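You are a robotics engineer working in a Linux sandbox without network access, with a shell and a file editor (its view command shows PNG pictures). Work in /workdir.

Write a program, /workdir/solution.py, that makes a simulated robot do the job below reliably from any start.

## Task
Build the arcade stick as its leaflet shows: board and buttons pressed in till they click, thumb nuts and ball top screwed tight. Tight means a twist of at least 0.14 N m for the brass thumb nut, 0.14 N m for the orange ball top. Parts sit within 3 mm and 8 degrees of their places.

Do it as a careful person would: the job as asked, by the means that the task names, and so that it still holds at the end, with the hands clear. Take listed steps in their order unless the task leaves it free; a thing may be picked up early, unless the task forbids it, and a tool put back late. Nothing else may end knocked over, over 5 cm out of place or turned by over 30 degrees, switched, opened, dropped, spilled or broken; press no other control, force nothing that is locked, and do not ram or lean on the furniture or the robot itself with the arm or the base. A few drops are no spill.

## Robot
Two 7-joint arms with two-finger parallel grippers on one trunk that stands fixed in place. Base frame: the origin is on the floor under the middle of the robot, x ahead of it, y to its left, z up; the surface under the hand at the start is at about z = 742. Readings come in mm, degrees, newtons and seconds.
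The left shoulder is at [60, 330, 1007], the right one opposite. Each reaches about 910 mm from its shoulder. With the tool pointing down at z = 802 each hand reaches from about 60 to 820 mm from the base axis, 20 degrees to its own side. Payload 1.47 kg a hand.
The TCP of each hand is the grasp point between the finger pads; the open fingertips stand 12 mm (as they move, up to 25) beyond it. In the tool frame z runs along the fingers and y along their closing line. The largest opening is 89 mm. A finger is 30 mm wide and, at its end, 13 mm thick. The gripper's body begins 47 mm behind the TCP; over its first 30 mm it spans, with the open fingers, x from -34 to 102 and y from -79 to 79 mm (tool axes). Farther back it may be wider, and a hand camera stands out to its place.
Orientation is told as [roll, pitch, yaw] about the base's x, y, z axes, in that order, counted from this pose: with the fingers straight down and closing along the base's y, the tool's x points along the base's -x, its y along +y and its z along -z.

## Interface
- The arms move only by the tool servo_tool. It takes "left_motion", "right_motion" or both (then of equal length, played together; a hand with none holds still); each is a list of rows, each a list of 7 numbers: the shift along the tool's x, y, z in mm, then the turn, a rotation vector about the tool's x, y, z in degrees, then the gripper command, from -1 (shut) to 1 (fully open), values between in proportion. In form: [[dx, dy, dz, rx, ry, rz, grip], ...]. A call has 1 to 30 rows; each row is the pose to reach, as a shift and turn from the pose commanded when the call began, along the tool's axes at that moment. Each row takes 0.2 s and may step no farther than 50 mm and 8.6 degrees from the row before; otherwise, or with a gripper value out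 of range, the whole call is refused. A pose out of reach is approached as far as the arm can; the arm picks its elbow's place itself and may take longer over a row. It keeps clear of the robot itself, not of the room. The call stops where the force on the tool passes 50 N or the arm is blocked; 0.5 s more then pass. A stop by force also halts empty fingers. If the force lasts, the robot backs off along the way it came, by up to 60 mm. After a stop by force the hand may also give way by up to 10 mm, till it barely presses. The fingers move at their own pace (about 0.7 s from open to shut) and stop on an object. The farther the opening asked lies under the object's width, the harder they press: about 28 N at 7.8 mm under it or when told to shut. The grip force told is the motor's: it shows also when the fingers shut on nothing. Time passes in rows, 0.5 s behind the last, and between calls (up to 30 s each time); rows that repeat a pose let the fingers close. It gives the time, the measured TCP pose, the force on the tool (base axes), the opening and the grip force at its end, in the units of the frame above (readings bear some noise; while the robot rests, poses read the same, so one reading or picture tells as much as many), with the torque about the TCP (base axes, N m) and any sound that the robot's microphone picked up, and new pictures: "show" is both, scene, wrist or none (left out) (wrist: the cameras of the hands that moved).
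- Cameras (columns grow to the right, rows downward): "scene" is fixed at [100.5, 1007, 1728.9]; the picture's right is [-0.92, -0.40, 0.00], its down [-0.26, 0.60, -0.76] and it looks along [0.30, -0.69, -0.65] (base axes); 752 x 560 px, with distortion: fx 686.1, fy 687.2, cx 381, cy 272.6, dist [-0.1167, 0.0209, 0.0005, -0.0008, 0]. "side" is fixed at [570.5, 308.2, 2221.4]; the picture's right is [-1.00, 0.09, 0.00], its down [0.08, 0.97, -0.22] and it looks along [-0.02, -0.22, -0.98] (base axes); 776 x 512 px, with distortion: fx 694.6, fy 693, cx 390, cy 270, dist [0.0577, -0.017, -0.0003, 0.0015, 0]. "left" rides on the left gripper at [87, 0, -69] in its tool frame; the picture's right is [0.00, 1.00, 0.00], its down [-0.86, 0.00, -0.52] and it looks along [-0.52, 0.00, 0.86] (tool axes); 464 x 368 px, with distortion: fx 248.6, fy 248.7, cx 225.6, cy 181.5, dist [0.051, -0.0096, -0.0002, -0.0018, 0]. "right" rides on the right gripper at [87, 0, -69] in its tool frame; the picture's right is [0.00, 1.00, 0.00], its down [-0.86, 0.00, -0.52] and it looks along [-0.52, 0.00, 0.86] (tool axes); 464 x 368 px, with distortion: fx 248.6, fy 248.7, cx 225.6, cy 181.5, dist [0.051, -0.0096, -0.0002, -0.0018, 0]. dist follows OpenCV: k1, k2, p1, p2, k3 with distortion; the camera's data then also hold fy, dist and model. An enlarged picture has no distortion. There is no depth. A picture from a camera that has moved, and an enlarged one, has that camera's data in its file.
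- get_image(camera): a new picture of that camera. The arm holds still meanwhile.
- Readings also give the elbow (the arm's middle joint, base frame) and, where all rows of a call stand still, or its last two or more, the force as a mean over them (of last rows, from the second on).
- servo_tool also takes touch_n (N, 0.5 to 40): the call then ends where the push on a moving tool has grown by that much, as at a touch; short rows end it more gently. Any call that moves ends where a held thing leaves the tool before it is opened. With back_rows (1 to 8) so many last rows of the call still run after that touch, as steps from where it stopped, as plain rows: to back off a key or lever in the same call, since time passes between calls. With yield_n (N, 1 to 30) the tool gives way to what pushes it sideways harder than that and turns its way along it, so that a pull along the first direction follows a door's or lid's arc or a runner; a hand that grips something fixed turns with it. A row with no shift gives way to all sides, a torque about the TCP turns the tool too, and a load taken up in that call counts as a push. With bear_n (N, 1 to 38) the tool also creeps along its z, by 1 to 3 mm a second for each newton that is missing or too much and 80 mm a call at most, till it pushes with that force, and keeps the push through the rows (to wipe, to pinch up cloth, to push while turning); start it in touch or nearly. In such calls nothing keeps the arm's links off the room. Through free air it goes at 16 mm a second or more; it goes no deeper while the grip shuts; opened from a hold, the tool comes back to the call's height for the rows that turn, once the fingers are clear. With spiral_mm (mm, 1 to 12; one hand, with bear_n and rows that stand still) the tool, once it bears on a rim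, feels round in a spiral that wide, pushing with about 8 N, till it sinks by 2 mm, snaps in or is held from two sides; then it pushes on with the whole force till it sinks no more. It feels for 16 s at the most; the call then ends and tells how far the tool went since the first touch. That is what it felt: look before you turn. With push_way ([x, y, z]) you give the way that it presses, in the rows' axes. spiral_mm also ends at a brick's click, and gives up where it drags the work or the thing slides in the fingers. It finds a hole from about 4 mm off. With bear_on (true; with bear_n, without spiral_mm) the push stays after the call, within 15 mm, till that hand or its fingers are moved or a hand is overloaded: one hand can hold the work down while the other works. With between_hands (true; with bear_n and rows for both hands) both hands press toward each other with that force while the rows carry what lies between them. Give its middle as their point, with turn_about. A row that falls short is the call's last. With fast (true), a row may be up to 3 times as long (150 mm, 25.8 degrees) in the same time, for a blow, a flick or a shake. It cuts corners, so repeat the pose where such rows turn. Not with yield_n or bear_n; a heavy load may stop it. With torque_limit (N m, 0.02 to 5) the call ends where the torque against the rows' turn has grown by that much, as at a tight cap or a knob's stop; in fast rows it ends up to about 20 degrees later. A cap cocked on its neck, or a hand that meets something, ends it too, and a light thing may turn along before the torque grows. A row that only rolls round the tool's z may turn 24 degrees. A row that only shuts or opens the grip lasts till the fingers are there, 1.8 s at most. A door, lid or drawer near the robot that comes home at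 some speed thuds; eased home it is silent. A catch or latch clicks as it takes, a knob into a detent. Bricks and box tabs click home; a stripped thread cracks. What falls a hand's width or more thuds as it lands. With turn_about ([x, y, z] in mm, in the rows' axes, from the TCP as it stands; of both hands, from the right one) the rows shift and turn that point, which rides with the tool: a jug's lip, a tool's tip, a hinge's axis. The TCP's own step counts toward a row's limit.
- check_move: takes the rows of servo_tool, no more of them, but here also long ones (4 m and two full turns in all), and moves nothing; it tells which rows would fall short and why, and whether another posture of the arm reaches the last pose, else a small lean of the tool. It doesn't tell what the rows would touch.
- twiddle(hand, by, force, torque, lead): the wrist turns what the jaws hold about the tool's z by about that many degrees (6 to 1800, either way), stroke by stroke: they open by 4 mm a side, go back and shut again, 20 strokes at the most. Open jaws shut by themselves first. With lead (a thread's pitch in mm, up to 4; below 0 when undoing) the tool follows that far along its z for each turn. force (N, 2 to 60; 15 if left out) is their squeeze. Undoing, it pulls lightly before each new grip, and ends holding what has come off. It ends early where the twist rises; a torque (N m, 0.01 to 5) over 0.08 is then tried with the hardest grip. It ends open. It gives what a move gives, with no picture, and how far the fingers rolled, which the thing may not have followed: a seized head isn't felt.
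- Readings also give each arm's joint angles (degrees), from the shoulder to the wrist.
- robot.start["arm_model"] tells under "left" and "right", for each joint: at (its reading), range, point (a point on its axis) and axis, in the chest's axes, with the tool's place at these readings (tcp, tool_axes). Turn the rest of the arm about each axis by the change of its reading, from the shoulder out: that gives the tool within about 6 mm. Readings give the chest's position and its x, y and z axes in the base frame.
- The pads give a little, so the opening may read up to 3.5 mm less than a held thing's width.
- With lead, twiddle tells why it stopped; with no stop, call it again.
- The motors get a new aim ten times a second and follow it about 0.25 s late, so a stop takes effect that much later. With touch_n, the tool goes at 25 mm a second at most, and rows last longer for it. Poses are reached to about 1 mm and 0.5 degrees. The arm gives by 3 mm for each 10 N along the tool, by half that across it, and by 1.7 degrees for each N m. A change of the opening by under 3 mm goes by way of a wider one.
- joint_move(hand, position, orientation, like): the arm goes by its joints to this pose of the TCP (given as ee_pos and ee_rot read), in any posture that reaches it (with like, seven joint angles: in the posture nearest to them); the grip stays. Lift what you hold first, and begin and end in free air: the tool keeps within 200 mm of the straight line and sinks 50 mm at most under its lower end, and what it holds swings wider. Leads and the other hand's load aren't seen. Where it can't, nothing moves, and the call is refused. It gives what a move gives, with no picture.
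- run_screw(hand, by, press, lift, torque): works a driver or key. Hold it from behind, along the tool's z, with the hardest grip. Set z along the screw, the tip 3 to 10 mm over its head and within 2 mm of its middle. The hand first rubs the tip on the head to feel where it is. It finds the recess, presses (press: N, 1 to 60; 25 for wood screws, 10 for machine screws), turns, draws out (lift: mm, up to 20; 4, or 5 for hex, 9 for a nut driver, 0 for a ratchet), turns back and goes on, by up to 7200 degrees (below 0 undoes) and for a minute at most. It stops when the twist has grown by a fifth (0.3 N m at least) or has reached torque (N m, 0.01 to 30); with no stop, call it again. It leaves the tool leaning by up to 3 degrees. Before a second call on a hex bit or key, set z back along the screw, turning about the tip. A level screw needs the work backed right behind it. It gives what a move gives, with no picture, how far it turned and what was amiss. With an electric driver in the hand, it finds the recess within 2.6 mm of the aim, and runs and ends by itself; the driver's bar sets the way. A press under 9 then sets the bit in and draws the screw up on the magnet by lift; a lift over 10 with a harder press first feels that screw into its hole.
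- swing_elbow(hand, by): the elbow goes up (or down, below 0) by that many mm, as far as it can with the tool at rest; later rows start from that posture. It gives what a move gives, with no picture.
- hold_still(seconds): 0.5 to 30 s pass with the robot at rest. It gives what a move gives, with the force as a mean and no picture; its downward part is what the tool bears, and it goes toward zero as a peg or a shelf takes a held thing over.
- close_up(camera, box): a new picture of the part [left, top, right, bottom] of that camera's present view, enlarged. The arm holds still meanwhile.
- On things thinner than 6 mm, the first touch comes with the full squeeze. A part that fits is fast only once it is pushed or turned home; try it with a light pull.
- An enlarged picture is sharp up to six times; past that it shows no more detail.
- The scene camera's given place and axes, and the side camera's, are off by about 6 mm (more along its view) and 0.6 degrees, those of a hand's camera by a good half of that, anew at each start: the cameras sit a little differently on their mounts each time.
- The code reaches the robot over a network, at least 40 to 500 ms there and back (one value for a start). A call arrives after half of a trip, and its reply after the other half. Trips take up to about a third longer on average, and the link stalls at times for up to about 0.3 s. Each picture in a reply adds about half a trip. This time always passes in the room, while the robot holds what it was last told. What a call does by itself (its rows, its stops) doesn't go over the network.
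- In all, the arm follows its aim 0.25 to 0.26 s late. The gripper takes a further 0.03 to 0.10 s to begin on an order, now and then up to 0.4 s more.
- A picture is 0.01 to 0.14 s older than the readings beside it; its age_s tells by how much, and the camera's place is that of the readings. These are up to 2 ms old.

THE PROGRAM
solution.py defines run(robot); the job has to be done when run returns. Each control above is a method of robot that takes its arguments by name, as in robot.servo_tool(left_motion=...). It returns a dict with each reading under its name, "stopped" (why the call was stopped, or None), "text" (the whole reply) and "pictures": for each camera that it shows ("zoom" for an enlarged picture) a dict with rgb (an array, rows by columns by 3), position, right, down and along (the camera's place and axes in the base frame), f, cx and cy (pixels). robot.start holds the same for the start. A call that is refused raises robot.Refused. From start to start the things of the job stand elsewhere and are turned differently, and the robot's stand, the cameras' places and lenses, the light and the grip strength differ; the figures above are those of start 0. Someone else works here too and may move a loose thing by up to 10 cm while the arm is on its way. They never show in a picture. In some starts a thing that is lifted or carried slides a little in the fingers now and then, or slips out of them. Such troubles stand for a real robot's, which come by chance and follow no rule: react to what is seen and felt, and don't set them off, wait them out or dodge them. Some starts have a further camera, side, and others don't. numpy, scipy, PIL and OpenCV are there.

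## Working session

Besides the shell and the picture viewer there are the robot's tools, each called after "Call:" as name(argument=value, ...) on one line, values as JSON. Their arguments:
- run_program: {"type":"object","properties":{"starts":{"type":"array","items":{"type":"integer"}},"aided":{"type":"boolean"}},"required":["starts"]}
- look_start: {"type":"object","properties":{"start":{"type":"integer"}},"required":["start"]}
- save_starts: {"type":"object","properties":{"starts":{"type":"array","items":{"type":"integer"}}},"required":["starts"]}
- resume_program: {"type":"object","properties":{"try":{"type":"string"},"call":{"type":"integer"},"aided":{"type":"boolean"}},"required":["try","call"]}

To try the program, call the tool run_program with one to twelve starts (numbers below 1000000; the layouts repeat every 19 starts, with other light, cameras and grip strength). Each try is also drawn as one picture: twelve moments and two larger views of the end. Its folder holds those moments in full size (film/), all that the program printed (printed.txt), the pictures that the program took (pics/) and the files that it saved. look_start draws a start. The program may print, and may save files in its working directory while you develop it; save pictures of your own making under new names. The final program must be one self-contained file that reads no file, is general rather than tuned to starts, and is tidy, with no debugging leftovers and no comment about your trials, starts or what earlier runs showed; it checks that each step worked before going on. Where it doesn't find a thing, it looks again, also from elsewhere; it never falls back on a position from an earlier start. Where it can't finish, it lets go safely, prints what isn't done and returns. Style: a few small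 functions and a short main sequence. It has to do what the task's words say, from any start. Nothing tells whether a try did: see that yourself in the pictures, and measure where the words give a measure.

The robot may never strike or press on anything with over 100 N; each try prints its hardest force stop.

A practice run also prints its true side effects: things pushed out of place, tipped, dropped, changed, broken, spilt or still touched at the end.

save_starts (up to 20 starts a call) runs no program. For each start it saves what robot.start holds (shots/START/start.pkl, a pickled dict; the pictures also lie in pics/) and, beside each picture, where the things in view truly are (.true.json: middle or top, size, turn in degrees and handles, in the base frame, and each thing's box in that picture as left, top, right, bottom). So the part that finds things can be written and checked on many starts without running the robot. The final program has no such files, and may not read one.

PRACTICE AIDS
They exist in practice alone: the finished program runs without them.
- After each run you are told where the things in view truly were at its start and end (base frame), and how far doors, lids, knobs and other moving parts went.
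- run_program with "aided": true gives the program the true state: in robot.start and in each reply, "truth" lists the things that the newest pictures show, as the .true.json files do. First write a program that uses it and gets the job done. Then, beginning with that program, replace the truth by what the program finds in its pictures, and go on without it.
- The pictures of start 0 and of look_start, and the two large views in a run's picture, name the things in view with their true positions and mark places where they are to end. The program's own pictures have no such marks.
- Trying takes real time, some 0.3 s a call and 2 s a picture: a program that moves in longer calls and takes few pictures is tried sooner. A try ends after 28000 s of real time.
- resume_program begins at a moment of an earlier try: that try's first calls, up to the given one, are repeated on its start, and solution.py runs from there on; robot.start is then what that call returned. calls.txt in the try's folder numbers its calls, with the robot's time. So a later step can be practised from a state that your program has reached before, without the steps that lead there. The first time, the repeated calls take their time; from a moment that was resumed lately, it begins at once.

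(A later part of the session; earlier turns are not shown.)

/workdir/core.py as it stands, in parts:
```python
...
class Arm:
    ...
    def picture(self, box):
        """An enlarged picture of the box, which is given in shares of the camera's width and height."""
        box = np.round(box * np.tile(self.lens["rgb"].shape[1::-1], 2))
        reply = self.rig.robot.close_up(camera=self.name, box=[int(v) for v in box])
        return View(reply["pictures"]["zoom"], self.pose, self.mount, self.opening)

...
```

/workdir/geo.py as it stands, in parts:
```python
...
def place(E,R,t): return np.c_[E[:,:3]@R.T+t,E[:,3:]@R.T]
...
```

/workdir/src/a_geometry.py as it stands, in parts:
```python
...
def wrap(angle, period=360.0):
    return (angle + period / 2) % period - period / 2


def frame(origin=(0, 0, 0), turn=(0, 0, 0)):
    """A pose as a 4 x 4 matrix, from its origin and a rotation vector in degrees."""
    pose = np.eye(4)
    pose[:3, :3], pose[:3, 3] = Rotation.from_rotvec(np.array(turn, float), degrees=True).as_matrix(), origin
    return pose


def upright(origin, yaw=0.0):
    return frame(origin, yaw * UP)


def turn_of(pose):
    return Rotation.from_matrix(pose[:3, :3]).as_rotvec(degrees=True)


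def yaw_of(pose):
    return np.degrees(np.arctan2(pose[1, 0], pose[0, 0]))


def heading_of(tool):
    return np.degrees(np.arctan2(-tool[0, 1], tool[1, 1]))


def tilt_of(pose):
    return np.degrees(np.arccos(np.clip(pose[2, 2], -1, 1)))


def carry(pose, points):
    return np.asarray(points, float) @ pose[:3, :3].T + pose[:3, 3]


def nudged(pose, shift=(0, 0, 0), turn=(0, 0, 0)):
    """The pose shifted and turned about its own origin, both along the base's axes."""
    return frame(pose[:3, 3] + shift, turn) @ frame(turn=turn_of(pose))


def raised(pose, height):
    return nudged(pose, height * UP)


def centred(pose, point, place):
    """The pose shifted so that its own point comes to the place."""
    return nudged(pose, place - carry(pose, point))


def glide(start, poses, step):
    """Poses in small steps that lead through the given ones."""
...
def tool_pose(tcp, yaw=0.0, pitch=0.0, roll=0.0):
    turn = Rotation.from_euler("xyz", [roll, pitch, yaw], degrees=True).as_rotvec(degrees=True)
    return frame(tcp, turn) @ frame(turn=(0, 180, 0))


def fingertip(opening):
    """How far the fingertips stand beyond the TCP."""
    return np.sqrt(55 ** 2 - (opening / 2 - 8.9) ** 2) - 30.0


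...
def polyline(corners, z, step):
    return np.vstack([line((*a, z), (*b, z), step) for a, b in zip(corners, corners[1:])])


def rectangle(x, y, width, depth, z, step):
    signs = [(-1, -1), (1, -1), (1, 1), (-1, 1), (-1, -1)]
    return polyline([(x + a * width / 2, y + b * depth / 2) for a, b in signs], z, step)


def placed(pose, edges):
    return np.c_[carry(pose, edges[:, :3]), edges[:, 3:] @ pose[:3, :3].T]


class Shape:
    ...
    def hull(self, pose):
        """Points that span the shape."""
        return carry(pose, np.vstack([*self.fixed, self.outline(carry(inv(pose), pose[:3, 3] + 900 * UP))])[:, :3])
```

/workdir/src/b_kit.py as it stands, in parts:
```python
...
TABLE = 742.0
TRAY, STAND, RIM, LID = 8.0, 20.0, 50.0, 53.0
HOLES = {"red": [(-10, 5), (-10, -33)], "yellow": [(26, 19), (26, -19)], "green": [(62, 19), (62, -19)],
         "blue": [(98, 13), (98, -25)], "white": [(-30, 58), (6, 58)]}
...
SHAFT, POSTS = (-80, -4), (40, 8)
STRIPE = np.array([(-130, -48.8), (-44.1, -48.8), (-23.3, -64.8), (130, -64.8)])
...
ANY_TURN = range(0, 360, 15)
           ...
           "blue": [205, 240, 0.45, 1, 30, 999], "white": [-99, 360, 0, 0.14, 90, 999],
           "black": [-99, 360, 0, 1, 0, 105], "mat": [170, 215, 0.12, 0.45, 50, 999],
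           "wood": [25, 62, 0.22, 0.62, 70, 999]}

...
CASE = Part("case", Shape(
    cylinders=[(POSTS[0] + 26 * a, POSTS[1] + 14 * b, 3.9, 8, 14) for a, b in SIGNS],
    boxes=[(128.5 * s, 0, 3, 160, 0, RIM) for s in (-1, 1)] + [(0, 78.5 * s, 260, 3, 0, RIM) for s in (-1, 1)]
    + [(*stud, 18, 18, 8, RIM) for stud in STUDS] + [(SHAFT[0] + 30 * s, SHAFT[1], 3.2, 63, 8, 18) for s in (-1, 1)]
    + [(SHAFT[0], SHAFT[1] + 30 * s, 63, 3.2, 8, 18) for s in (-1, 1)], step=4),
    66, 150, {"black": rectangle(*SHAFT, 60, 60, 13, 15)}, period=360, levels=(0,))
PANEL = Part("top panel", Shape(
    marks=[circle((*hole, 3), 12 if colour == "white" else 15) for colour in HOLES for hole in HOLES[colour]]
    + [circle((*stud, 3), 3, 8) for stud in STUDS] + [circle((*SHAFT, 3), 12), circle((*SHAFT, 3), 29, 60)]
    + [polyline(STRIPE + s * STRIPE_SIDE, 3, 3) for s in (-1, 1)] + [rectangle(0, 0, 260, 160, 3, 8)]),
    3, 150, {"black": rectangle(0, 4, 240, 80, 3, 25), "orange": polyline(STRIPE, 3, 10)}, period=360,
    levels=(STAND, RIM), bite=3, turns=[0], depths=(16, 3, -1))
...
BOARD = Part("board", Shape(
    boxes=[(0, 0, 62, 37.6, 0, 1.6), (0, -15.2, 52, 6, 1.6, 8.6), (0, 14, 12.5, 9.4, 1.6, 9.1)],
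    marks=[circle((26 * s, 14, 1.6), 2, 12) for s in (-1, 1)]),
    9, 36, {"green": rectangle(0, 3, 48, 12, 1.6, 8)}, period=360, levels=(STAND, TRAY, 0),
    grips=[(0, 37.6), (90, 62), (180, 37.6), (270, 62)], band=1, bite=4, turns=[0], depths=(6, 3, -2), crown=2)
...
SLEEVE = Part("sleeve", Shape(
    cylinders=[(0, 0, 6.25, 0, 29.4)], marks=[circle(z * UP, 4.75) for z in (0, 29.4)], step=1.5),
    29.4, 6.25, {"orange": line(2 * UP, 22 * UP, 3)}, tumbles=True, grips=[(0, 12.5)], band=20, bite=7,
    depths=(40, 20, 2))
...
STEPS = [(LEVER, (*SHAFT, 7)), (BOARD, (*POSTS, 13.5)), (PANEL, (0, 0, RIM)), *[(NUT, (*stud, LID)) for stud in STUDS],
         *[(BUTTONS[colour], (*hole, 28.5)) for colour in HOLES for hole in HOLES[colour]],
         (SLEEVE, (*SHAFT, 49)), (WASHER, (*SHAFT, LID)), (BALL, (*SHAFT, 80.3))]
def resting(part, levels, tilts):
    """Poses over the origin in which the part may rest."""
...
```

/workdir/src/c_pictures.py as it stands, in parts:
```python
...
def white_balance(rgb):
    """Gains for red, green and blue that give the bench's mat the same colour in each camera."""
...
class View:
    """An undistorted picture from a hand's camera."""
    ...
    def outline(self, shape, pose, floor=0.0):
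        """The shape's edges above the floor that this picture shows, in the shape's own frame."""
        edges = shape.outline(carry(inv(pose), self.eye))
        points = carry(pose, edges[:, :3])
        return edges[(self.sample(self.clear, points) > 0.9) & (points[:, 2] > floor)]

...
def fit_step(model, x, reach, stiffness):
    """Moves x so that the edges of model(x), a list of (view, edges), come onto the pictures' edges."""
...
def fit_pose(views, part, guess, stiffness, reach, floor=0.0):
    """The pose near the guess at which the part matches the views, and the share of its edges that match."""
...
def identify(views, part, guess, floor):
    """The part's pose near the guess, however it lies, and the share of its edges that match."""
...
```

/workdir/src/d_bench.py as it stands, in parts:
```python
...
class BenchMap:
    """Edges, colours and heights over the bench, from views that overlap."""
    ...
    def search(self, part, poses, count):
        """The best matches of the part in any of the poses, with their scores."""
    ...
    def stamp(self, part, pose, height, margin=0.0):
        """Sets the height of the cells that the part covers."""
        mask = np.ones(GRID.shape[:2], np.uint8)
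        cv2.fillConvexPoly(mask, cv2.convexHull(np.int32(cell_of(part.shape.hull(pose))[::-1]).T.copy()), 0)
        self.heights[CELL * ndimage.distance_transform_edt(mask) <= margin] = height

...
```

```bash
cd /workdir && python3 - <<'EOF'
b=open('src/b_kit.py').read()
b=b.replace('''"mat": [170, 215, 0.12, 0.45, 50, 999],
           "wood": [25, 62, 0.22, 0.62, 70, 999]}''','''"mat": [170, 206, 0.12, 0.45, 50, 999],
           "wood": [25, 62, 0.22, 0.62, 70, 999], "stripe": [8, 30, 0.22, 1, 130, 999]}''')
b=b.replace('''{"black": rectangle(0, 4, 240, 80, 3, 25), "orange": polyline(STRIPE, 3, 10)}''','''{"stripe": polyline(STRIPE, 3, 10)}''')
open('src/b_kit.py','w').write(b)
EOF
cat > src/e_arms.py <<'EOF'
# ---------------------------------------------------------------- the arms

TRAVEL = TABLE + 150
WRIST = (0, 0, -247)


class Setback(Exception):
    """Something didn't work, and may be tried again."""


class Rig:
    """The robot, with its latest readings and a count of the clicks that it has heard."""

    def __init__(self, robot):
        self.robot, self.reply, self.clicks = robot, robot.start, 0

    def call(self, control, **arguments):
        self.reply = self.ask(control, **arguments)
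        return self.reply

    def ask(self, control, **arguments):
        try:
            reply = getattr(self.robot, control)(**arguments)
        except self.robot.Refused as refusal:
            raise Setback(f"{control} was refused: {refusal}")
        self.clicks += any(sound in str(reply.get("heard")) for sound in ("snap", "click"))
        return reply


class Arm:
    def __init__(self, rig, name):
        start = rig.robot.start
        self.rig, self.name, self.side, self.grip = rig, name, 1 if name == "left" else -1, 1.0
        self.shoulder = np.add(start["chest position"], start["arm_model"][name]["point"][0])
        self.lens = lens = start["pictures"][name]
        camera = frame(lens["position"])
        camera[:3, :3] = np.array([lens["right"], lens["down"], lens["along"]]).T
        self.mount, self.gains = inv(self.pose) @ nudged(camera), white_balance(lens["rgb"])

    def read(self, key):
        return np.array(self.rig.reply[f"{self.name}_{key}"], float)

    @property
    def pose(self):
        return tool_pose(self.read("ee_pos"), *self.read("ee_rot")[::-1])

    @property
    def opening(self):
        return float(self.read("opening"))

    def bearing(self, point):
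        x, y, _ = point - self.shoulder
        return np.degrees(np.arctan2(y, x))

    def winding(self, tool):
        """How far the wrist is wound in this pose, from 0 to 360 degrees. It can't turn through 0."""
        return self.side * (heading_of(tool) - self.bearing(carry(tool, WRIST))) % 360

    def wound(self, tcp, winding):
        return tool_pose(tcp, self.bearing(tcp) + self.side * winding)

    def strain(self, tool):
        """A cost that grows as the pose, or the one over it, nears the arm's limits."""
        wrist = carry(raised(tool, max(0, TRAVEL - tool[2, 3])), WRIST) - self.shoulder
        stretch = np.hypot(norm(np.cross(wrist, tool[:3, 2])) - 76, wrist @ tool[:3, 2])
        winding = self.winding(tool)
        beyond = np.array([(stretch - 600) / 40, (50 - winding) / 32, (winding - 270) / 60, (250 - norm(wrist[:2])) / 100,
                           (190 - wrist[0]) / 80]).clip(0)
        return np.inf if beyond.max() > 1 else 25 * beyond @ beyond + abs(winding - 100) / 30

    def route(self, start, goal):
        """Up to the travelling height, across the way round that the wrist allows, and down."""
        ends = [raised(pose, max(0, TRAVEL - pose[2, 3])) for pose in (start, goal)]
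        windings = [self.winding(start), self.winding(goal)]
        if np.allclose(start, self.pose):
            joint = 180 + self.read("joint angles")[6]
            windings[0] = joint + wrap(windings[0] - joint)
        turn = self.side * (windings[1] - windings[0]) + self.bearing(carry(goal, WRIST)) - self.bearing(carry(start, WRIST))
        lean = turn_of(inv(nudged(start, turn=turn * UP)) @ goal)
        across = [nudged(ends[0], share * (ends[1] - ends[0])[:3, 3], share * turn * UP) @ frame(turn=share * lean)
                  for share in (1 / 3, 2 / 3, 1)]
        return [ends[0], *across, goal]

    def motion(self, poses):
        rows = [inv(self.pose) @ pose for pose in poses]
        return {self.name + "_motion": [np.r_[row[:3, 3], turn_of(row), self.grip].tolist() for row in rows]}

    def can_visit(self, *goals):
        poses = sum((self.route(a, b) for a, b in zip([self.pose, *goals], goals)), [])
        return "every row is in reach" in self.rig.ask("check_move", **self.motion(poses))["text"]

    def play(self, poses, **options):
        return self.rig.call("servo_tool", **self.motion(poses), **options)["stopped"]

    def move(self, *poses, step=45.0, **options):
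        """Moves through the poses; gives the reason if it was stopped."""
        while poses:
            path = glide(self.pose, poses, step)
            path, poses = path[:20], path[20:]
            stopped = self.play(path if poses else path + path[-1:], **options)
            if stopped:
                return stopped

    def is_at(self, pose):
        return norm((self.pose - pose)[:3, 3]) < 4 and norm(turn_of(inv(pose) @ self.pose)) < 3

    def travel(self, goal):
        *across, goal = self.route(self.pose, goal)
        stopped = self.move(*across) or (not self.is_at(goal) and self.move(goal, step=20))
        if stopped or not self.is_at(goal):
            raise Setback(f"the {self.name} hand didn't get there: {stopped or 'out of reach'}")

    def park(self):
        """Goes out of the way, in an unwound posture."""
        pose = self.wound(self.shoulder + (290, self.side * 190, 0), 70)
        if not self.is_at(pose):
            self.move(*self.route(self.pose, pose))
        if not self.is_at(pose) or abs(self.read("joint angles")[2]) > 80:
            self.move(raised(self.pose, pose[2, 3] - self.pose[2, 3]))
            self.rig.call("joint_move", hand=self.name, position=pose[:3, 3].tolist(),
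                          orientation=[0, 0, wrap(heading_of(pose))], like=[-30 + 10 * self.side, -25, 0, 135, 0, 70, -110])

    def settle(self, pose):
        """Comes down onto the pose in short steps, each of which takes out the sideways error of the last."""
        for k in range(5, -1, -1):
            self.move(nudged(pose, 0.6 * k * UP + (k < 5) * 0.3 * (self.pose - pose)[:3, 3] * (1, 1, 0)), step=12, touch_n=8)
            if norm((self.pose - pose)[:2, 3]) < 0.35:
                break

    def lower(self, pose, force):
        """Goes straight down to the pose's height, or till it touches; gives how far above that it ends."""
        self.move(raised(self.pose, pose[2, 3] - self.pose[2, 3]), step=3, touch_n=force)
        return self.pose[2, 3] - pose[2, 3]

    def bear(self, force, **options):
        self.play([self.pose] * 6, bear_n=force, **options)

    def set_opening(self, width):
        self.grip = float(np.clip(2 * width / 88.8 - 1, -1, 1))

    def work_fingers(self, width):
        self.set_opening(width)
        self.play([self.pose])

    def let_go(self, by=8):
        self.work_fingers(self.opening + by)
        self.move(raised(self.pose, 25), step=8)

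    def facing(self, point, distance, yaw, pitch=0.0):
        """The tool's pose from which its camera has the point in the middle of the picture."""
        return centred(tool_pose(point, yaw, pitch), carry(self.mount, distance * UP), point)

    def look(self, point=None, radius=np.inf):
        """A picture of the whole view, or of the given radius round the point."""
        lens, size = self.lens, np.array(self.lens["rgb"].shape[1::-1])
        local = UP if point is None else carry(inv(self.pose @ self.mount), point)
        flat = local[:2] / local[2]
        middle = (lens["f"] * flat * (1 + lens["dist"][0] * flat @ flat) + [lens["cx"], lens["cy"]]) / size
        half = np.clip(lens["f"] * radius / local[2] / size[1], 1 / 12, 1 / 2)
        middle = np.clip(middle, half, 1 - half)
        box = np.round(np.r_[(middle - half) * size, (middle + half) * size]).astype(int).tolist()
        return View(self.rig.ask("close_up", camera=self.name, box=box)["pictures"]["zoom"], self)

    def look_at(self, part, pose):
        return self.look(carry(pose, part.middle), max(part.radius, part.height / 2) + 12)

    def calibrate(self, panel):
        """Fits the camera's place on the hand to views of the panel from many sides."""
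        views, mount, x = [], self.mount, np.zeros(9)
        for distance, winding, pitch, spot, radius, aside in [
                (320, 60, 0, (0, 0), 130, 80), (320, 60, 0, (0, 0), 130, -80), (175, 60, 0, (-50, -15), 55, 0),
                (250, 140, 15, (-50, -15), 85, 0), (175, 230, 0, (-50, -15), 55, 0), (175, 230, 0, (20, -20), 55, 0),
                (300, 230, 0, (0, 0), 130, -60)]:
            point = carry(panel, (*spot, 3))
            bearing = self.bearing(point)
            aim = carry(upright(point, bearing), (0, aside, 0))
            self.move(*self.route(self.pose, self.facing(aim, distance, bearing + self.side * winding, pitch)))
            views.append(self.look(point, radius))

        def pose_at(x):
            self.mount = mount @ frame(x[3:6], x[6:])
            return nudged(panel, (*x[:2], 0), x[2] * UP)

        for reach in (12, 10, 8, 6, 4, 3, 2, 1, 0.5, 0.3):
            pose = pose_at(x)
            seen = [(view, view.outline(PANEL.shape, pose)) for view in views if reach < 7 or view.f < 500]
            x, quality = fit_step(lambda x: [(view, placed(pose_at(x), edges)) for view, edges in seen if len(edges)],
                                  x, reach, np.r_[[0.1] * 6, [10] * 3])
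        pose_at(x if quality > 0.5 else 0 * x)
        if quality <= 0.5:
            raise Setback(f"the {self.name} camera doesn't see the panel where it was")
        return pose_at(x)


EOF
cat > src/f_job.py <<'EOF'
# ---------------------------------------------------------------- grasps

@dataclass(eq=False)
class Grasp:
    tool: np.ndarray
    width: float
    held: np.ndarray               # the part's pose in the tool's frame

    def tool_for(self, pose):
        return pose @ inv(self.held)

    @property
    def pitch(self):
        """The tool's pitch at which the part is upright."""
        return np.degrees(np.arctan2(self.held[0, 2], -self.held[2, 2]))


def panel_grasps(pose, pitch=45, depth=8):
    """The fingers are too wide for the holes, but with the tool pitched a corner of each goes into one."""
    for a, b in combinations(np.array(HOLES["red"] + HOLES["yellow"]), 2):
        width = norm(b - a) - 2 * np.sqrt(15 ** 2 - depth ** 2)
        for flip in (-90, 90):
            tool = tool_pose(0 * UP, np.degrees(np.arctan2(*(b - a)[::-1])) + flip, pitch)
            tool = centred(tool, (-15, 0, fingertip(width)), np.r_[(a + b) / 2, 3 - depth])
            yield Grasp(pose @ tool, width, inv(tool))


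def grasps(part, pose):
    """The ways to take the part: from above or with a lean, and always square to its axis."""
    if part is PANEL:
        yield from panel_grasps(pose)
        return
    if 10 < tilt_of(pose) < 170:
        level = np.cross(UP, pose[:3, 2])
        poses = [pose @ upright(0 * UP, np.degrees(np.arctan2(*(level @ pose[:3, :2])[::-1])) + turn) for turn in (-90, 90)]
    else:
        poses = [pose @ upright(0 * UP, turn) for turn in np.arange(0, 360, part.period or 15)]
    for pose, (turn, width), pitch in product(poses, part.grips, (0, -10, -20)):
        tool = tool_pose(0 * UP, heading_of(pose) + turn, pitch)
        tool = centred(tool, (fingertip(width) - part.bite) * UP, carry(pose, part.band * UP))
        yield Grasp(tool, width, inv(tool) @ pose)


# ---------------------------------------------------------------- the job

TWIST = 0.25


class Job:
    def __init__(self, robot):
        self.rig = Rig(robot)
        self.arms = [Arm(self.rig, "left"), Arm(self.rig, "right")]
        self.bench = self.case = self.lid = self.carrying = None
        self.found, self.missed, self.blocked, self.done = {}, [], [], []

    def use(self, arm):
        for other in self.arms:
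            if other is not arm:
                other.park()
        return arm

    def seat(self, place):
        """The pose of a place that is given in the case's frame."""
        return (self.case if self.lid is None else raised(self.lid, -RIM)) @ frame(place)

    # Finding things

    def scan(self):
        views = []
        stops = [(390, 450), (390, 250), (390, 50), (570, 50), (570, 250), (570, 450)]
        for arm in self.arms:
            self.use(arm).set_opening(0)
            for winding, route in [(38, stops), (200, stops[::-1])]:
                for x, y in route:
                    arm.move(*arm.route(arm.pose, arm.wound(np.array([x, arm.side * y, TABLE + 245]), winding)))
                    views.append(arm.look())
        return views

    def prepare(self):
        views = self.scan()
        panel = BenchMap(views).search(PANEL, resting(PANEL, [STAND], [0]), 1)[0][0]
        for arm in self.arms[::-1]:
            panel = self.use(arm).calibrate(panel)
        self.chart(views)

    def chart(self, views):
        """Maps the bench, and notes where the case and the parts that are left may be."""
        self.bench, self.found = BenchMap(views), {}
        left = Counter(part for part, _ in STEPS[len(self.done):])
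        for part, count in [(CASE, 1), *left.items()]:
            poses = resting(part, part.levels + (LID,) * (self.lid is not None and part is not CASE), [0])
            poses += resting(part, [0], (40, 90, 180)) if part.tumbles else []
            seats = [self.seat(place) for other, place in self.done if other is part]
            self.found[part] = [(pose, score) for pose, score in self.bench.search(part, poses, count + len(seats) + 3)
                                if all(norm((pose - seat)[:2, 3]) > 12 for seat in seats)]
            for pose, _ in self.found[part][:count]:
                self.bench.stamp(part, pose, pose[2, 3] - TABLE + part.height, 4)
        self.case = self.inspect(CASE, self.found[CASE][0][0])
        if self.done:
            self.bench.stamp(SLEEVE, self.seat((*SHAFT, 0)), 90, 6)

    def candidate(self, part):
        """The likeliest place of the part; one where it was missed before counts for less."""
        def rating(match):
            pose, score = match
            return score * 0.6 ** sum(other is part and norm((pose - at)[:2, 3]) < 15 for other, at in self.missed)

        if not self.found[part]:
            raise Setback(f"no {part.name} is in sight")
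        self.found[part].sort(key=rating)
        return self.found[part].pop()[0]

    def go_to_best(self, options):
        """Of the options (cost, arm, poses to visit, ...), takes the cheapest that can be done to its first pose."""
        for cost, arm, poses, *rest in sorted(options, key=lambda option: option[0])[:25]:
            if cost < np.inf and self.use(arm).can_visit(*poses):
                arm.travel(poses[0])
                return arm, *rest
        raise Setback("no hand can get there")

    def inspect(self, part, guess, floor=0.0, seat=None):
        """The part's pose near the guess, from close views from two sides."""
        middle, views = carry(guess, part.middle), []
        for _ in range(2):
            options = []
            for arm in self.arms:
                tools = [arm.facing(middle, 225 + 0.7 * part.radius, yaw, pitch) for yaw in ANY_TURN for pitch in (0, -20)
                         if all(abs(wrap(yaw - heading_of(view.tool))) > 55 for view in views)]
                for tool, crowding in zip(tools, self.bench.crowding(tools, 89)):
                    effort = norm((tool - arm.pose)[:3, 3]) / 20 + abs(arm.winding(tool) - arm.winding(arm.pose)) / 20
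                    options.append((crowding + arm.strain(tool) + effort + 180 - tilt_of(tool), arm, [tool]))
                arm.set_opening(89)
            arm, = self.go_to_best(options)
            views.append(arm.look_at(part, guess))
        pose, quality = identify(views, part, guess, floor)
        if quality < 0.3:
            self.missed.append((part, guess))
            raise Setback(f"the {part.name} isn't where it was expected")
        return pose

    # Taking and carrying

    def seat_tools(self, arm, part, grasp, seat):
        """The tool's poses that bring the held part to its place, with their strain, easiest first."""
        tools = [grasp.tool_for(seat @ upright(0 * UP, turn)) for turn in part.turns]
        return sorted([(arm.strain(tool), tool) for tool in tools], key=lambda option: option[0])

    def take(self, part, pose, seat):
        """Picks the part up; gives the arm, the grasp and whether it can go straight to its place."""
        self.bench.stamp(part, pose, TRAY if pose[2, 3] > TABLE + 5 else 0, 6)
        ways, options = list(grasps(part, pose)), []
        gap = 8 if part is PANEL else 14
        for grasp, cost in zip(ways, self.bench.crowding([way.tool for way in ways], [way.width + gap for way in ways])):
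            cost += 100 * sum(norm((grasp.tool - tool)[:3] * (1, 1, 1, 0.03)) < 0.9 for tool in self.blocked)
            for arm in self.arms:
                strain, goal = self.seat_tools(arm, part, grasp, seat)[0]
                if part is PANEL or abs(grasp.pitch) < 5:
                    options.append((cost + arm.strain(grasp.tool) + strain, arm, [raised(grasp.tool, 45), grasp.tool, goal], grasp, True))
                if part is not PANEL:
                    detour = 45 + max(0, abs(grasp.pitch - 20) - 40) + 180 - tilt_of(grasp.tool)
                    options.append((cost + arm.strain(grasp.tool) + detour, arm, [raised(grasp.tool, 45), grasp.tool], grasp, False))
        arm, grasp, direct = self.go_to_best(options)
        arm.work_fingers(grasp.width + gap)
        seen, quality = fit_pose([arm.look_at(part, pose)], part, pose, LEVEL, 3)
        if quality < 0.3 or norm((seen - pose)[:3, 3]) > 5:
            raise Setback(f"the {part.name} has moved")
        tool = nudged(grasp.tool, (seen - pose)[:3, 3])
        arm.settle(raised(tool, part.bite + min(12, part.height - part.band) + 4))
        short = arm.lower(tool, 4)
        if short > max(2.5, part.bite + 1):
            self.blocked.append(grasp.tool)
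            raise Setback(f"something is in the way of the fingers at the {part.name}")
        if self.rig.reply["stopped"]:
            arm.move(raised(arm.pose, 0.3 + max(0, fingertip(grasp.width) - fingertip(arm.opening))))
        arm.work_fingers(0)
        grasp.held = inv(arm.pose) @ seen
        self.carrying = arm, part, grasp
        arm.move(raised(arm.pose, 30), step=10)
        self.check_grasp()
        if part is PANEL:
            self.bench.stamp(part, pose, STAND)
        return direct

    def check_grasp(self):
        """Makes sure that the part is still in the fingers, and sees how it sits there."""
        arm, part, grasp = self.carrying
        if arm.opening < 3:
            raise Setback(f"the {part.name} has slipped out")
        guess = arm.pose @ grasp.held
        views = [arm.look_at(part, guess)]
        fits = [fit_pose(views, part, guess, LEVEL, 3), fit_pose(views, part, guess, FREE, 3), fit_pose(views, part, guess, FREE, 8)]
        pose, quality = max(fits, key=lambda fit: fit[1] + 0.1 * (fit is fits[0]))
        if quality < 0.3:
            raise Setback(f"the {part.name} isn't held as it should be")
        grasp.held = inv(arm.pose) @ pose

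    def set_down(self):
        """Stands the held part, as upright as can be, on a free spot that both hands reach; gives its pose."""
        arm, part, grasp = self.carrying
        room = CELL * ndimage.distance_transform_edt(self.bench.heights == 0)[::10, ::10]
        spots = GRID[::10, ::10].reshape(-1, 3)
        costs = 2 * (part.radius + 35 - room.ravel()).clip(0) + norm(spots - (520, 0, TABLE), axis=1) / 8
        options = []
        for k in costs.argsort()[:12]:
            tools = [tool_pose(spots[k], yaw, np.clip(grasp.pitch, -20, 60)) for yaw in ANY_TURN]
            tools = [centred(tool, carry(grasp.held, part.middle), spots[k]) for tool in tools]
            corners = [(x, 0, fingertip(arm.opening)) for x in (-15, 15)]
            drop = TABLE - np.vstack([part.shape.hull(tools[0] @ grasp.held), carry(tools[0], corners)])[:, 2].min()
            tools = [raised(tool, drop + 0.5) for tool in tools]
            for tool, crowding in zip(tools, self.bench.crowding(tools, arm.opening + 10)):
                options.append((costs[k] + crowding + arm.strain(tool), arm, [raised(tool, 15), tool], tool))
        _, tool = self.go_to_best(options)
        arm.lower(tool, 4)
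        middle = carry(arm.pose @ grasp.held, part.middle)
        pose = upright((*middle[:2], TABLE), yaw_of(arm.pose @ grasp.held))
        self.release(10)
        return pose

    def release(self, by=8):
        self.carrying[0].let_go(by)
        self.carrying = None

    # Putting together

    def insert(self, place):
        """Brings the held part into its place and lets it go."""
        arm, part, grasp = self.carrying
        entry, caught, free = part.depths
        hover = max(entry, 39 * (part is PANEL)) + 15
        self.go_to_best([(strain, arm, [raised(tool, hover), tool]) for strain, tool in self.seat_tools(arm, part, grasp, self.seat(place))])
        if self.lid is not None:
            lid, quality = fit_pose([arm.look()], PANEL, self.lid, LEVEL, 4)
            if quality < 0.4:
                raise Setback("the case has moved")
            self.lid = lid
        self.check_grasp()
        now, seat = arm.pose @ grasp.held, self.seat(place)
        turn = wrap(yaw_of(now) - yaw_of(seat))
        goal = grasp.tool_for(seat @ upright(0 * UP, 90 * round(turn / 90) if part.period else turn))
        if part is not PANEL and tilt_of(goal) < 165:
            raise Setback(f"the {part.name} has turned in the fingers")
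        arm.settle(raised(goal, entry + 2))
        if arm.lower(raised(goal, free), 8 if part is BOARD else 5) + free > caught:
            arm.bear(8, spiral_mm=3, push_way=(-UP @ arm.pose[:3, :3]).tolist())
        self.release(12 if part is PANEL else 8)

    def press(self, arm, part, pose, clicks):
        """Presses the part home with shut fingers till it clicks."""
        tool = arm.wound(carry(pose, (part.crown + fingertip(0)) * UP), arm.winding(arm.pose))
        if part is BOARD:
            tool = tool_pose(tool[:3, 3], heading_of(arm.pose) + wrap(yaw_of(pose) - heading_of(arm.pose), 180))
        for force in (10, 25):
            if self.rig.clicks == clicks:
                arm.set_opening(0)
                arm.travel(raised(tool, 10))
                arm.lower(raised(tool, -10), force)
        if self.rig.clicks == clicks:
            raise Setback(f"the {part.name} didn't click")

    def screw(self, arm, part, pose, seat):
        """Turns the part down its thread till it is seated and tight."""
        tight = False
        for _ in range(8):
            if tight and pose[2, 3] < seat[2, 3] + 1.5:
                return
            width = part.grips[0][1]
            tool = arm.wound(carry(pose, (part.band - part.bite + 1 + fingertip(width)) * UP), 170)
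            arm.set_opening(width + 12)
            arm.travel(raised(tool, 35))
            arm.settle(raised(tool, 10))
            arm.lower(tool, 5)
            arm.work_fingers(0)
            if tight:
                self.rig.call("twiddle", hand=arm.name, by=-240, force=40, lead=-part.lead)
                arm.work_fingers(0)
            arm.bear(3)
            for _ in range(2):
                reply = self.rig.call("twiddle", hand=arm.name, by=1440, force=15, lead=part.lead, torque=TWIST)
                tight = "rose to the torque" in reply["text"]
                if not tight:
                    break
            arm.set_opening(arm.opening)
            arm.let_go()
            pose = self.inspect(part, raised(pose, max(seat[2, 3] - pose[2, 3], -4 * part.lead)), TABLE + LID)
        raise Setback(f"the {part.name} doesn't come tight")

    def bring(self, part, place, guess):
        """Takes the part from near the guess to its place, and makes it fast there."""
        for _ in range(6):
            pose = self.inspect(part, guess)
            if part is PANEL and abs(wrap(yaw_of(pose) - yaw_of(self.case))) > 135:
                guess = self.turn_panel(pose)
            elif self.take(part, pose, self.seat(place)):
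                arm, clicks = self.carrying[0], self.rig.clicks
                self.insert(place)
                guess = self.seat(place)
                return self.fasten(arm, part, place, clicks)
            else:
                guess = self.set_down()
        raise Setback(f"the {part.name} can't be brought to its place")

    def turn_panel(self, pose):
        """Lays the panel crosswise on the case, since the wrist can't give it half a turn in one grasp."""
        crosswise = self.case @ upright((20, 0, RIM), np.copysign(90, wrap(yaw_of(pose) - yaw_of(self.case))))
        self.take(PANEL, pose, crosswise)
        self.insert((20, 0, RIM))
        return crosswise
EOF
```

```text
(no output)
```

```bash
cd /workdir && wc -l src/*.py && cat src/a_geometry.py src/b_kit.py
```

```text
  163 src/a_geometry.py
  104 src/b_kit.py
  131 src/c_pictures.py
  112 src/d_bench.py
  194 src/e_arms.py
  307 src/f_job.py
 1011 total
from dataclasses import dataclass
from functools import cached_property, lru_cache

import cv2
import numpy as np
from scipy import ndimage
from scipy.spatial.transform import Rotation

UP = np.array([0.0, 0.0, 1.0])
inv = np.linalg.inv
norm = np.linalg.norm


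# ---------------------------------------------------------------- geometry

def unit(v):
    return np.asarray(v, float) / norm(v)


def wrap(angle, period=360.0):
    return (angle + period / 2) % period - period / 2


def frame(origin=(0, 0, 0), turn=(0, 0, 0)):
    """A pose as a 4 x 4 matrix, from its origin and a rotation vector in degrees."""
    pose = np.eye(4)
    pose[:3, :3], pose[:3, 3] = Rotation.from_rotvec(np.array(turn, float), degrees=True).as_matrix(), origin
    return pose


def upright(origin, yaw=0.0):
    return frame(origin, yaw * UP)


def turn_of(pose):
    return Rotation.from_matrix(pose[:3, :3]).as_rotvec(degrees=True)


def yaw_of(pose):
    return np.degrees(np.arctan2(pose[1, 0], pose[0, 0]))


def heading_of(tool):
    return np.degrees(np.arctan2(-tool[0, 1], tool[1, 1]))


def tilt_of(pose):
    return np.degrees(np.arccos(np.clip(pose[2, 2], -1, 1)))


def carry(pose, points):
    return np.asarray(points, float) @ pose[:3, :3].T + pose[:3, 3]


def nudged(pose, shift=(0, 0, 0), turn=(0, 0, 0)):
    """The pose shifted and turned about its own origin, both along the base's axes."""
    return frame(pose[:3, 3] + shift, turn) @ frame(turn=turn_of(pose))


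def raised(pose, height):
    return nudged(pose, height * UP)


def centred(pose, point, place):
    """The pose shifted so that its own point comes to the place."""
    return nudged(pose, place - carry(pose, point))


def glide(start, poses, step):
    """Poses in small steps that lead through the given ones."""
    path = []
    for last, pose in zip([start, *poses], poses):
        shift, turn = (pose - last)[:3, 3], turn_of(pose @ inv(last))
        count = int(max(norm(shift) / step, norm(turn) / 8.2)) + 1
        path += [nudged(last, share * shift, share * turn) for share in np.arange(1, count + 1) / count]
    return path


def tool_pose(tcp, yaw=0.0, pitch=0.0, roll=0.0):
    turn = Rotation.from_euler("xyz", [roll, pitch, yaw], degrees=True).as_rotvec(degrees=True)
    return frame(tcp, turn) @ frame(turn=(0, 180, 0))


def fingertip(opening):
    """How far the fingertips stand beyond the TCP."""
    return np.sqrt(55 ** 2 - (opening / 2 - 8.9) ** 2) - 30.0


# Edges are rows of a point and the edge's direction there.

def circle(centre, radius, count=24):
    a = (np.arange(count) + 0.5) * 2 * np.pi / count
    return np.c_[np.asarray(centre) + radius * np.c_[np.cos(a), np.sin(a), 0 * a], -np.sin(a), np.cos(a), 0 * a]


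def line(start, end, step):
    way = np.subtract(end, start)
    count = max(1, int(norm(way) / step))
    return np.c_[start + np.outer((np.arange(count) + 0.5) / count, way), np.tile(unit(way), (count, 1))]


def polyline(corners, z, step):
    return np.vstack([line((*a, z), (*b, z), step) for a, b in zip(corners, corners[1:])])


def rectangle(x, y, width, depth, z, step):
    signs = [(-1, -1), (1, -1), (1, 1), (-1, 1), (-1, -1)]
    return polyline([(x + a * width / 2, y + b * depth / 2) for a, b in signs], z, step)


def placed(pose, edges):
    return np.c_[carry(pose, edges[:, :3]), edges[:, 3:] @ pose[:3, :3].T]


class Shape:
    """Cylinders (x, y, radius, bottom, top), boxes (x, y, width, depth, bottom, top), spheres and drawn edges."""

    def __init__(self, cylinders=(), boxes=(), spheres=(), marks=(), step=2.0):
        self.cylinders, self.boxes, self.spheres, self.step = cylinders, boxes, spheres, step
        self.fixed = list(marks)
        for x, y, radius, *levels in cylinders:
            self.fixed += [circle((x, y, z), radius, max(10, int(6.3 * radius / step))) for z in levels]
        for *plan, bottom, top in boxes:
            self.fixed += [rectangle(*plan, z, step) for z in (bottom, top)]

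    def contains(self, points, margin=0.0):
        x, y, z = np.moveaxis(points, -1, 0)
        inside = np.zeros(x.shape, bool)
        for cx, cy, radius, bottom, top in self.cylinders:
            inside |= (np.hypot(x - cx, y - cy) < radius + margin) & (z > bottom - margin) & (z < top + margin)
        for cx, cy, width, depth, bottom, top in self.boxes:
            inside |= ((abs(x - cx) < width / 2 + margin) & (abs(y - cy) < depth / 2 + margin)
                       & (z > bottom - margin) & (z < top + margin))
        for height, radius in self.spheres:
            inside |= np.hypot(np.hypot(x, y), z - height) < radius + margin
        return inside

    def hides(self, points, eye, depths=np.geomspace(0.4, 90, 36)):
        way = (eye - points) / norm(eye - points, axis=1, keepdims=True)
        return self.contains(points[:, None] + way[:, None] * depths[:, None], -0.1).any(1)

    def outline(self, eye):
        """The edges that are seen from the eye."""
        edges = list(self.fixed)
        for x, y, radius, bottom, top in self.cylinders:
            bearing = np.arctan2(eye[1] - y, eye[0] - x)
            spread = np.arccos(radius / max(radius, np.hypot(eye[0] - x, eye[1] - y)))
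            for a in (bearing - spread, bearing + spread):
                at = (x + radius * np.cos(a), y + radius * np.sin(a))
                edges.append(line((*at, bottom), (*at, top), self.step))
        for height, radius in self.spheres:
            way = eye - height * UP
            share = radius / norm(way)
            facing = frame(height * UP, Rotation.align_vectors([way], [UP])[0].as_rotvec(degrees=True))
            edges.append(placed(facing, circle((0, 0, radius * share), radius * np.sqrt(1 - share ** 2), 60)))
        edges = np.vstack(edges)
        return edges[~self.hides(edges[:, :3], eye)]

    def hull(self, pose):
        """Points that span the shape."""
        return carry(pose, np.vstack([*self.fixed, self.outline(carry(inv(pose), pose[:3, 3] + 900 * UP))])[:, :3])


# ---------------------------------------------------------------- the kit, in mm above each part's underside

TABLE = 742.0
TRAY, STAND, RIM, LID = 8.0, 20.0, 50.0, 53.0
HOLES = {"red": [(-10, 5), (-10, -33)], "yellow": [(26, 19), (26, -19)], "green": [(62, 19), (62, -19)],
         "blue": [(98, 13), (98, -25)], "white": [(-30, 58), (6, 58)]}
STUDS = [(-118, 68), (-118, -68), (118, 68), (118, -68)]
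SHAFT, POSTS = (-80, -4), (40, 8)
STRIPE = np.array([(-130, -48.8), (-44.1, -48.8), (-23.3, -64.8), (130, -64.8)])
STRIPE_SIDE = np.array([(0, 4.2), (2.6, 4.2), (2.6, 4.2), (0, 4.2)])
SIGNS = [(a, b) for a in (-1, 1) for b in (-1, 1)]
ANY_TURN = range(0, 360, 15)

# Hue in degrees, saturation and brightness, each from and to.
COLOURS = {"red": [-15, 10, 0.45, 1, 30, 999], "orange": [10, 35, 0.55, 1, 30, 999],
           "yellow": [36, 62, 0.33, 1, 30, 999], "green": [110, 170, 0.35, 1, 30, 999],
           "blue": [205, 240, 0.45, 1, 30, 999], "white": [-99, 360, 0, 0.14, 90, 999],
           "black": [-99, 360, 0, 1, 0, 105], "mat": [170, 206, 0.12, 0.45, 50, 999],
           "wood": [25, 62, 0.22, 0.62, 70, 999], "stripe": [8, 30, 0.22, 1, 130, 999]}


@dataclass(eq=False)
class Part:
    name: str
    shape: Shape
    height: float
    radius: float
    spots: dict = None             # for each of its colours, points that show it
    period: float = 0.0            # the turn after which it looks the same; 0 for round parts
    levels: tuple = (0.0, TRAY)    # heights above the bench at which it may stand
    tumbles: bool = False
    grips: tuple = ()              # the closing line's turn, and the part's width along it
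    band: float = 0.0              # the height at which the pads take it
    bite: float = 0.0              # how far the fingertips reach past that
    turns: tuple = ANY_TURN        # in which it fits its place
    depths: tuple = ()             # heights above its place at which it meets it, is caught, and is let go
    crown: float = 0.0             # the height at which it is pressed till it clicks
    lead: float = 0.0              # of its thread

    @property
    def middle(self):
        return self.height / 2 * UP


def button(colour, bore):
    shape = Shape(cylinders=[(0, 0, bore - 0.45, 1, 25), (0, 0, bore + 1.6, 25, 27.5), (0, 0, bore - 2.6, 27.5, 31.7)])
    return Part(colour + " button", shape, 32, bore + 1.6, {colour: circle(24 * UP, bore - 7, 8)}, tumbles=True,
                grips=[(0, 2 * bore + 3.2)], band=26, bite=6, depths=(24.5, 22.5, 13), crown=32.8)


CASE = Part("case", Shape(
    cylinders=[(POSTS[0] + 26 * a, POSTS[1] + 14 * b, 3.9, 8, 14) for a, b in SIGNS],
    boxes=[(128.5 * s, 0, 3, 160, 0, RIM) for s in (-1, 1)] + [(0, 78.5 * s, 260, 3, 0, RIM) for s in (-1, 1)]
    + [(*stud, 18, 18, 8, RIM) for stud in STUDS] + [(SHAFT[0] + 30 * s, SHAFT[1], 3.2, 63, 8, 18) for s in (-1, 1)]
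    + [(SHAFT[0], SHAFT[1] + 30 * s, 63, 3.2, 8, 18) for s in (-1, 1)], step=4),
    66, 150, {"black": rectangle(*SHAFT, 60, 60, 13, 15)}, period=360, levels=(0,))
PANEL = Part("top panel", Shape(
    marks=[circle((*hole, 3), 12 if colour == "white" else 15) for colour in HOLES for hole in HOLES[colour]]
    + [circle((*stud, 3), 3, 8) for stud in STUDS] + [circle((*SHAFT, 3), 12), circle((*SHAFT, 3), 29, 60)]
    + [polyline(STRIPE + s * STRIPE_SIDE, 3, 3) for s in (-1, 1)] + [rectangle(0, 0, 260, 160, 3, 8)]),
    3, 150, {"stripe": polyline(STRIPE, 3, 10)}, period=360,
    levels=(STAND, RIM), bite=3, turns=[0], depths=(16, 3, -1))
LEVER = Part("lever unit", Shape(
    cylinders=[(0, 0, 4.4, 42, 72), (0, 0, 3, 72, 81)], boxes=[(0, 0, 55.2, 55.2, 0, 21), (0, 0, 55.8, 55.8, 41, 42)],
    marks=[circle((21 * a, 21 * b, 42), 2.5, 12) for a, b in SIGNS], step=3),
    82, 40, {}, period=90, tumbles=True, grips=[(0, 56)], band=41, bite=16, turns=[0, 180], depths=(11, 3, -2))
BOARD = Part("board", Shape(
    boxes=[(0, 0, 62, 37.6, 0, 1.6), (0, -15.2, 52, 6, 1.6, 8.6), (0, 14, 12.5, 9.4, 1.6, 9.1)],
    marks=[circle((26 * s, 14, 1.6), 2, 12) for s in (-1, 1)]),
    9, 36, {"green": rectangle(0, 3, 48, 12, 1.6, 8)}, period=360, levels=(STAND, TRAY, 0),
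    grips=[(0, 37.6), (90, 62), (180, 37.6), (270, 62)], band=1, bite=4, turns=[0], depths=(6, 3, -2), crown=2)
NUT = Part("thumb nut", Shape(
    cylinders=[(0, 0, 6.5, 0, 3), (0, 0, 10.75, 3, 12)], marks=[circle(12 * UP, 2.8, 16), circle(0 * UP, 3.6, 16)],
    step=1.2), 12, 11, {"yellow": circle(9 * UP, 6, 8)}, tumbles=True, grips=[(0, 21.5)], band=8.5, bite=5,
    depths=(13, 8, 3), lead=0.8)
BUTTONS = {colour: button(colour, 12 if colour == "white" else 15) for colour in HOLES}
SLEEVE = Part("sleeve", Shape(
    cylinders=[(0, 0, 6.25, 0, 29.4)], marks=[circle(z * UP, 4.75) for z in (0, 29.4)], step=1.5),
    29.4, 6.25, {"orange": line(2 * UP, 22 * UP, 3)}, tumbles=True, grips=[(0, 12.5)], band=20, bite=7,
    depths=(40, 20, 2))
WASHER = Part("dust washer", Shape(cylinders=[(0, 0, 18.9, 0, 2)], marks=[circle(z * UP, 7) for z in (0, 2)]),
              2, 19, {"black": circle(UP, 13, 12)}, levels=(STAND, TRAY, 0), grips=[(0, 37.8)], band=1, bite=3,
              depths=(36, 15, 3))
BALL = Part("ball top", Shape(spheres=[(16.0, 17.4)]), 33.4, 17.4, {"orange": circle(16 * UP, 10, 8)},
            grips=[(0, 34.8)], band=16, bite=8, depths=(9, 6, 2), lead=1.0)

# The leaflet's steps: each part and its place in the case's frame.
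STEPS = [(LEVER, (*SHAFT, 7)), (BOARD, (*POSTS, 13.5)), (PANEL, (0, 0, RIM)), *[(NUT, (*stud, LID)) for stud in STUDS],
         *[(BUTTONS[colour], (*hole, 28.5)) for colour in HOLES for hole in HOLES[colour]],
         (SLEEVE, (*SHAFT, 49)), (WASHER, (*SHAFT, LID)), (BALL, (*SHAFT, 80.3))]


def resting(part, levels, tilts):
    """Poses over the origin in which the part may rest."""
    poses = []
    for tilt in tilts:
        period = 360 if tilt % 180 else part.period
        for yaw in np.arange(0, period, min(30, 350 / part.radius)) if period else [0]:
            pose = centred(upright(0 * UP, yaw) @ frame(turn=(tilt, 0, 0)), part.middle, part.middle)
            lowest = part.shape.hull(pose)[:, 2].min() if tilt else 0
            poses += [raised(pose, level - lowest) for level in levels]
    return poses
```

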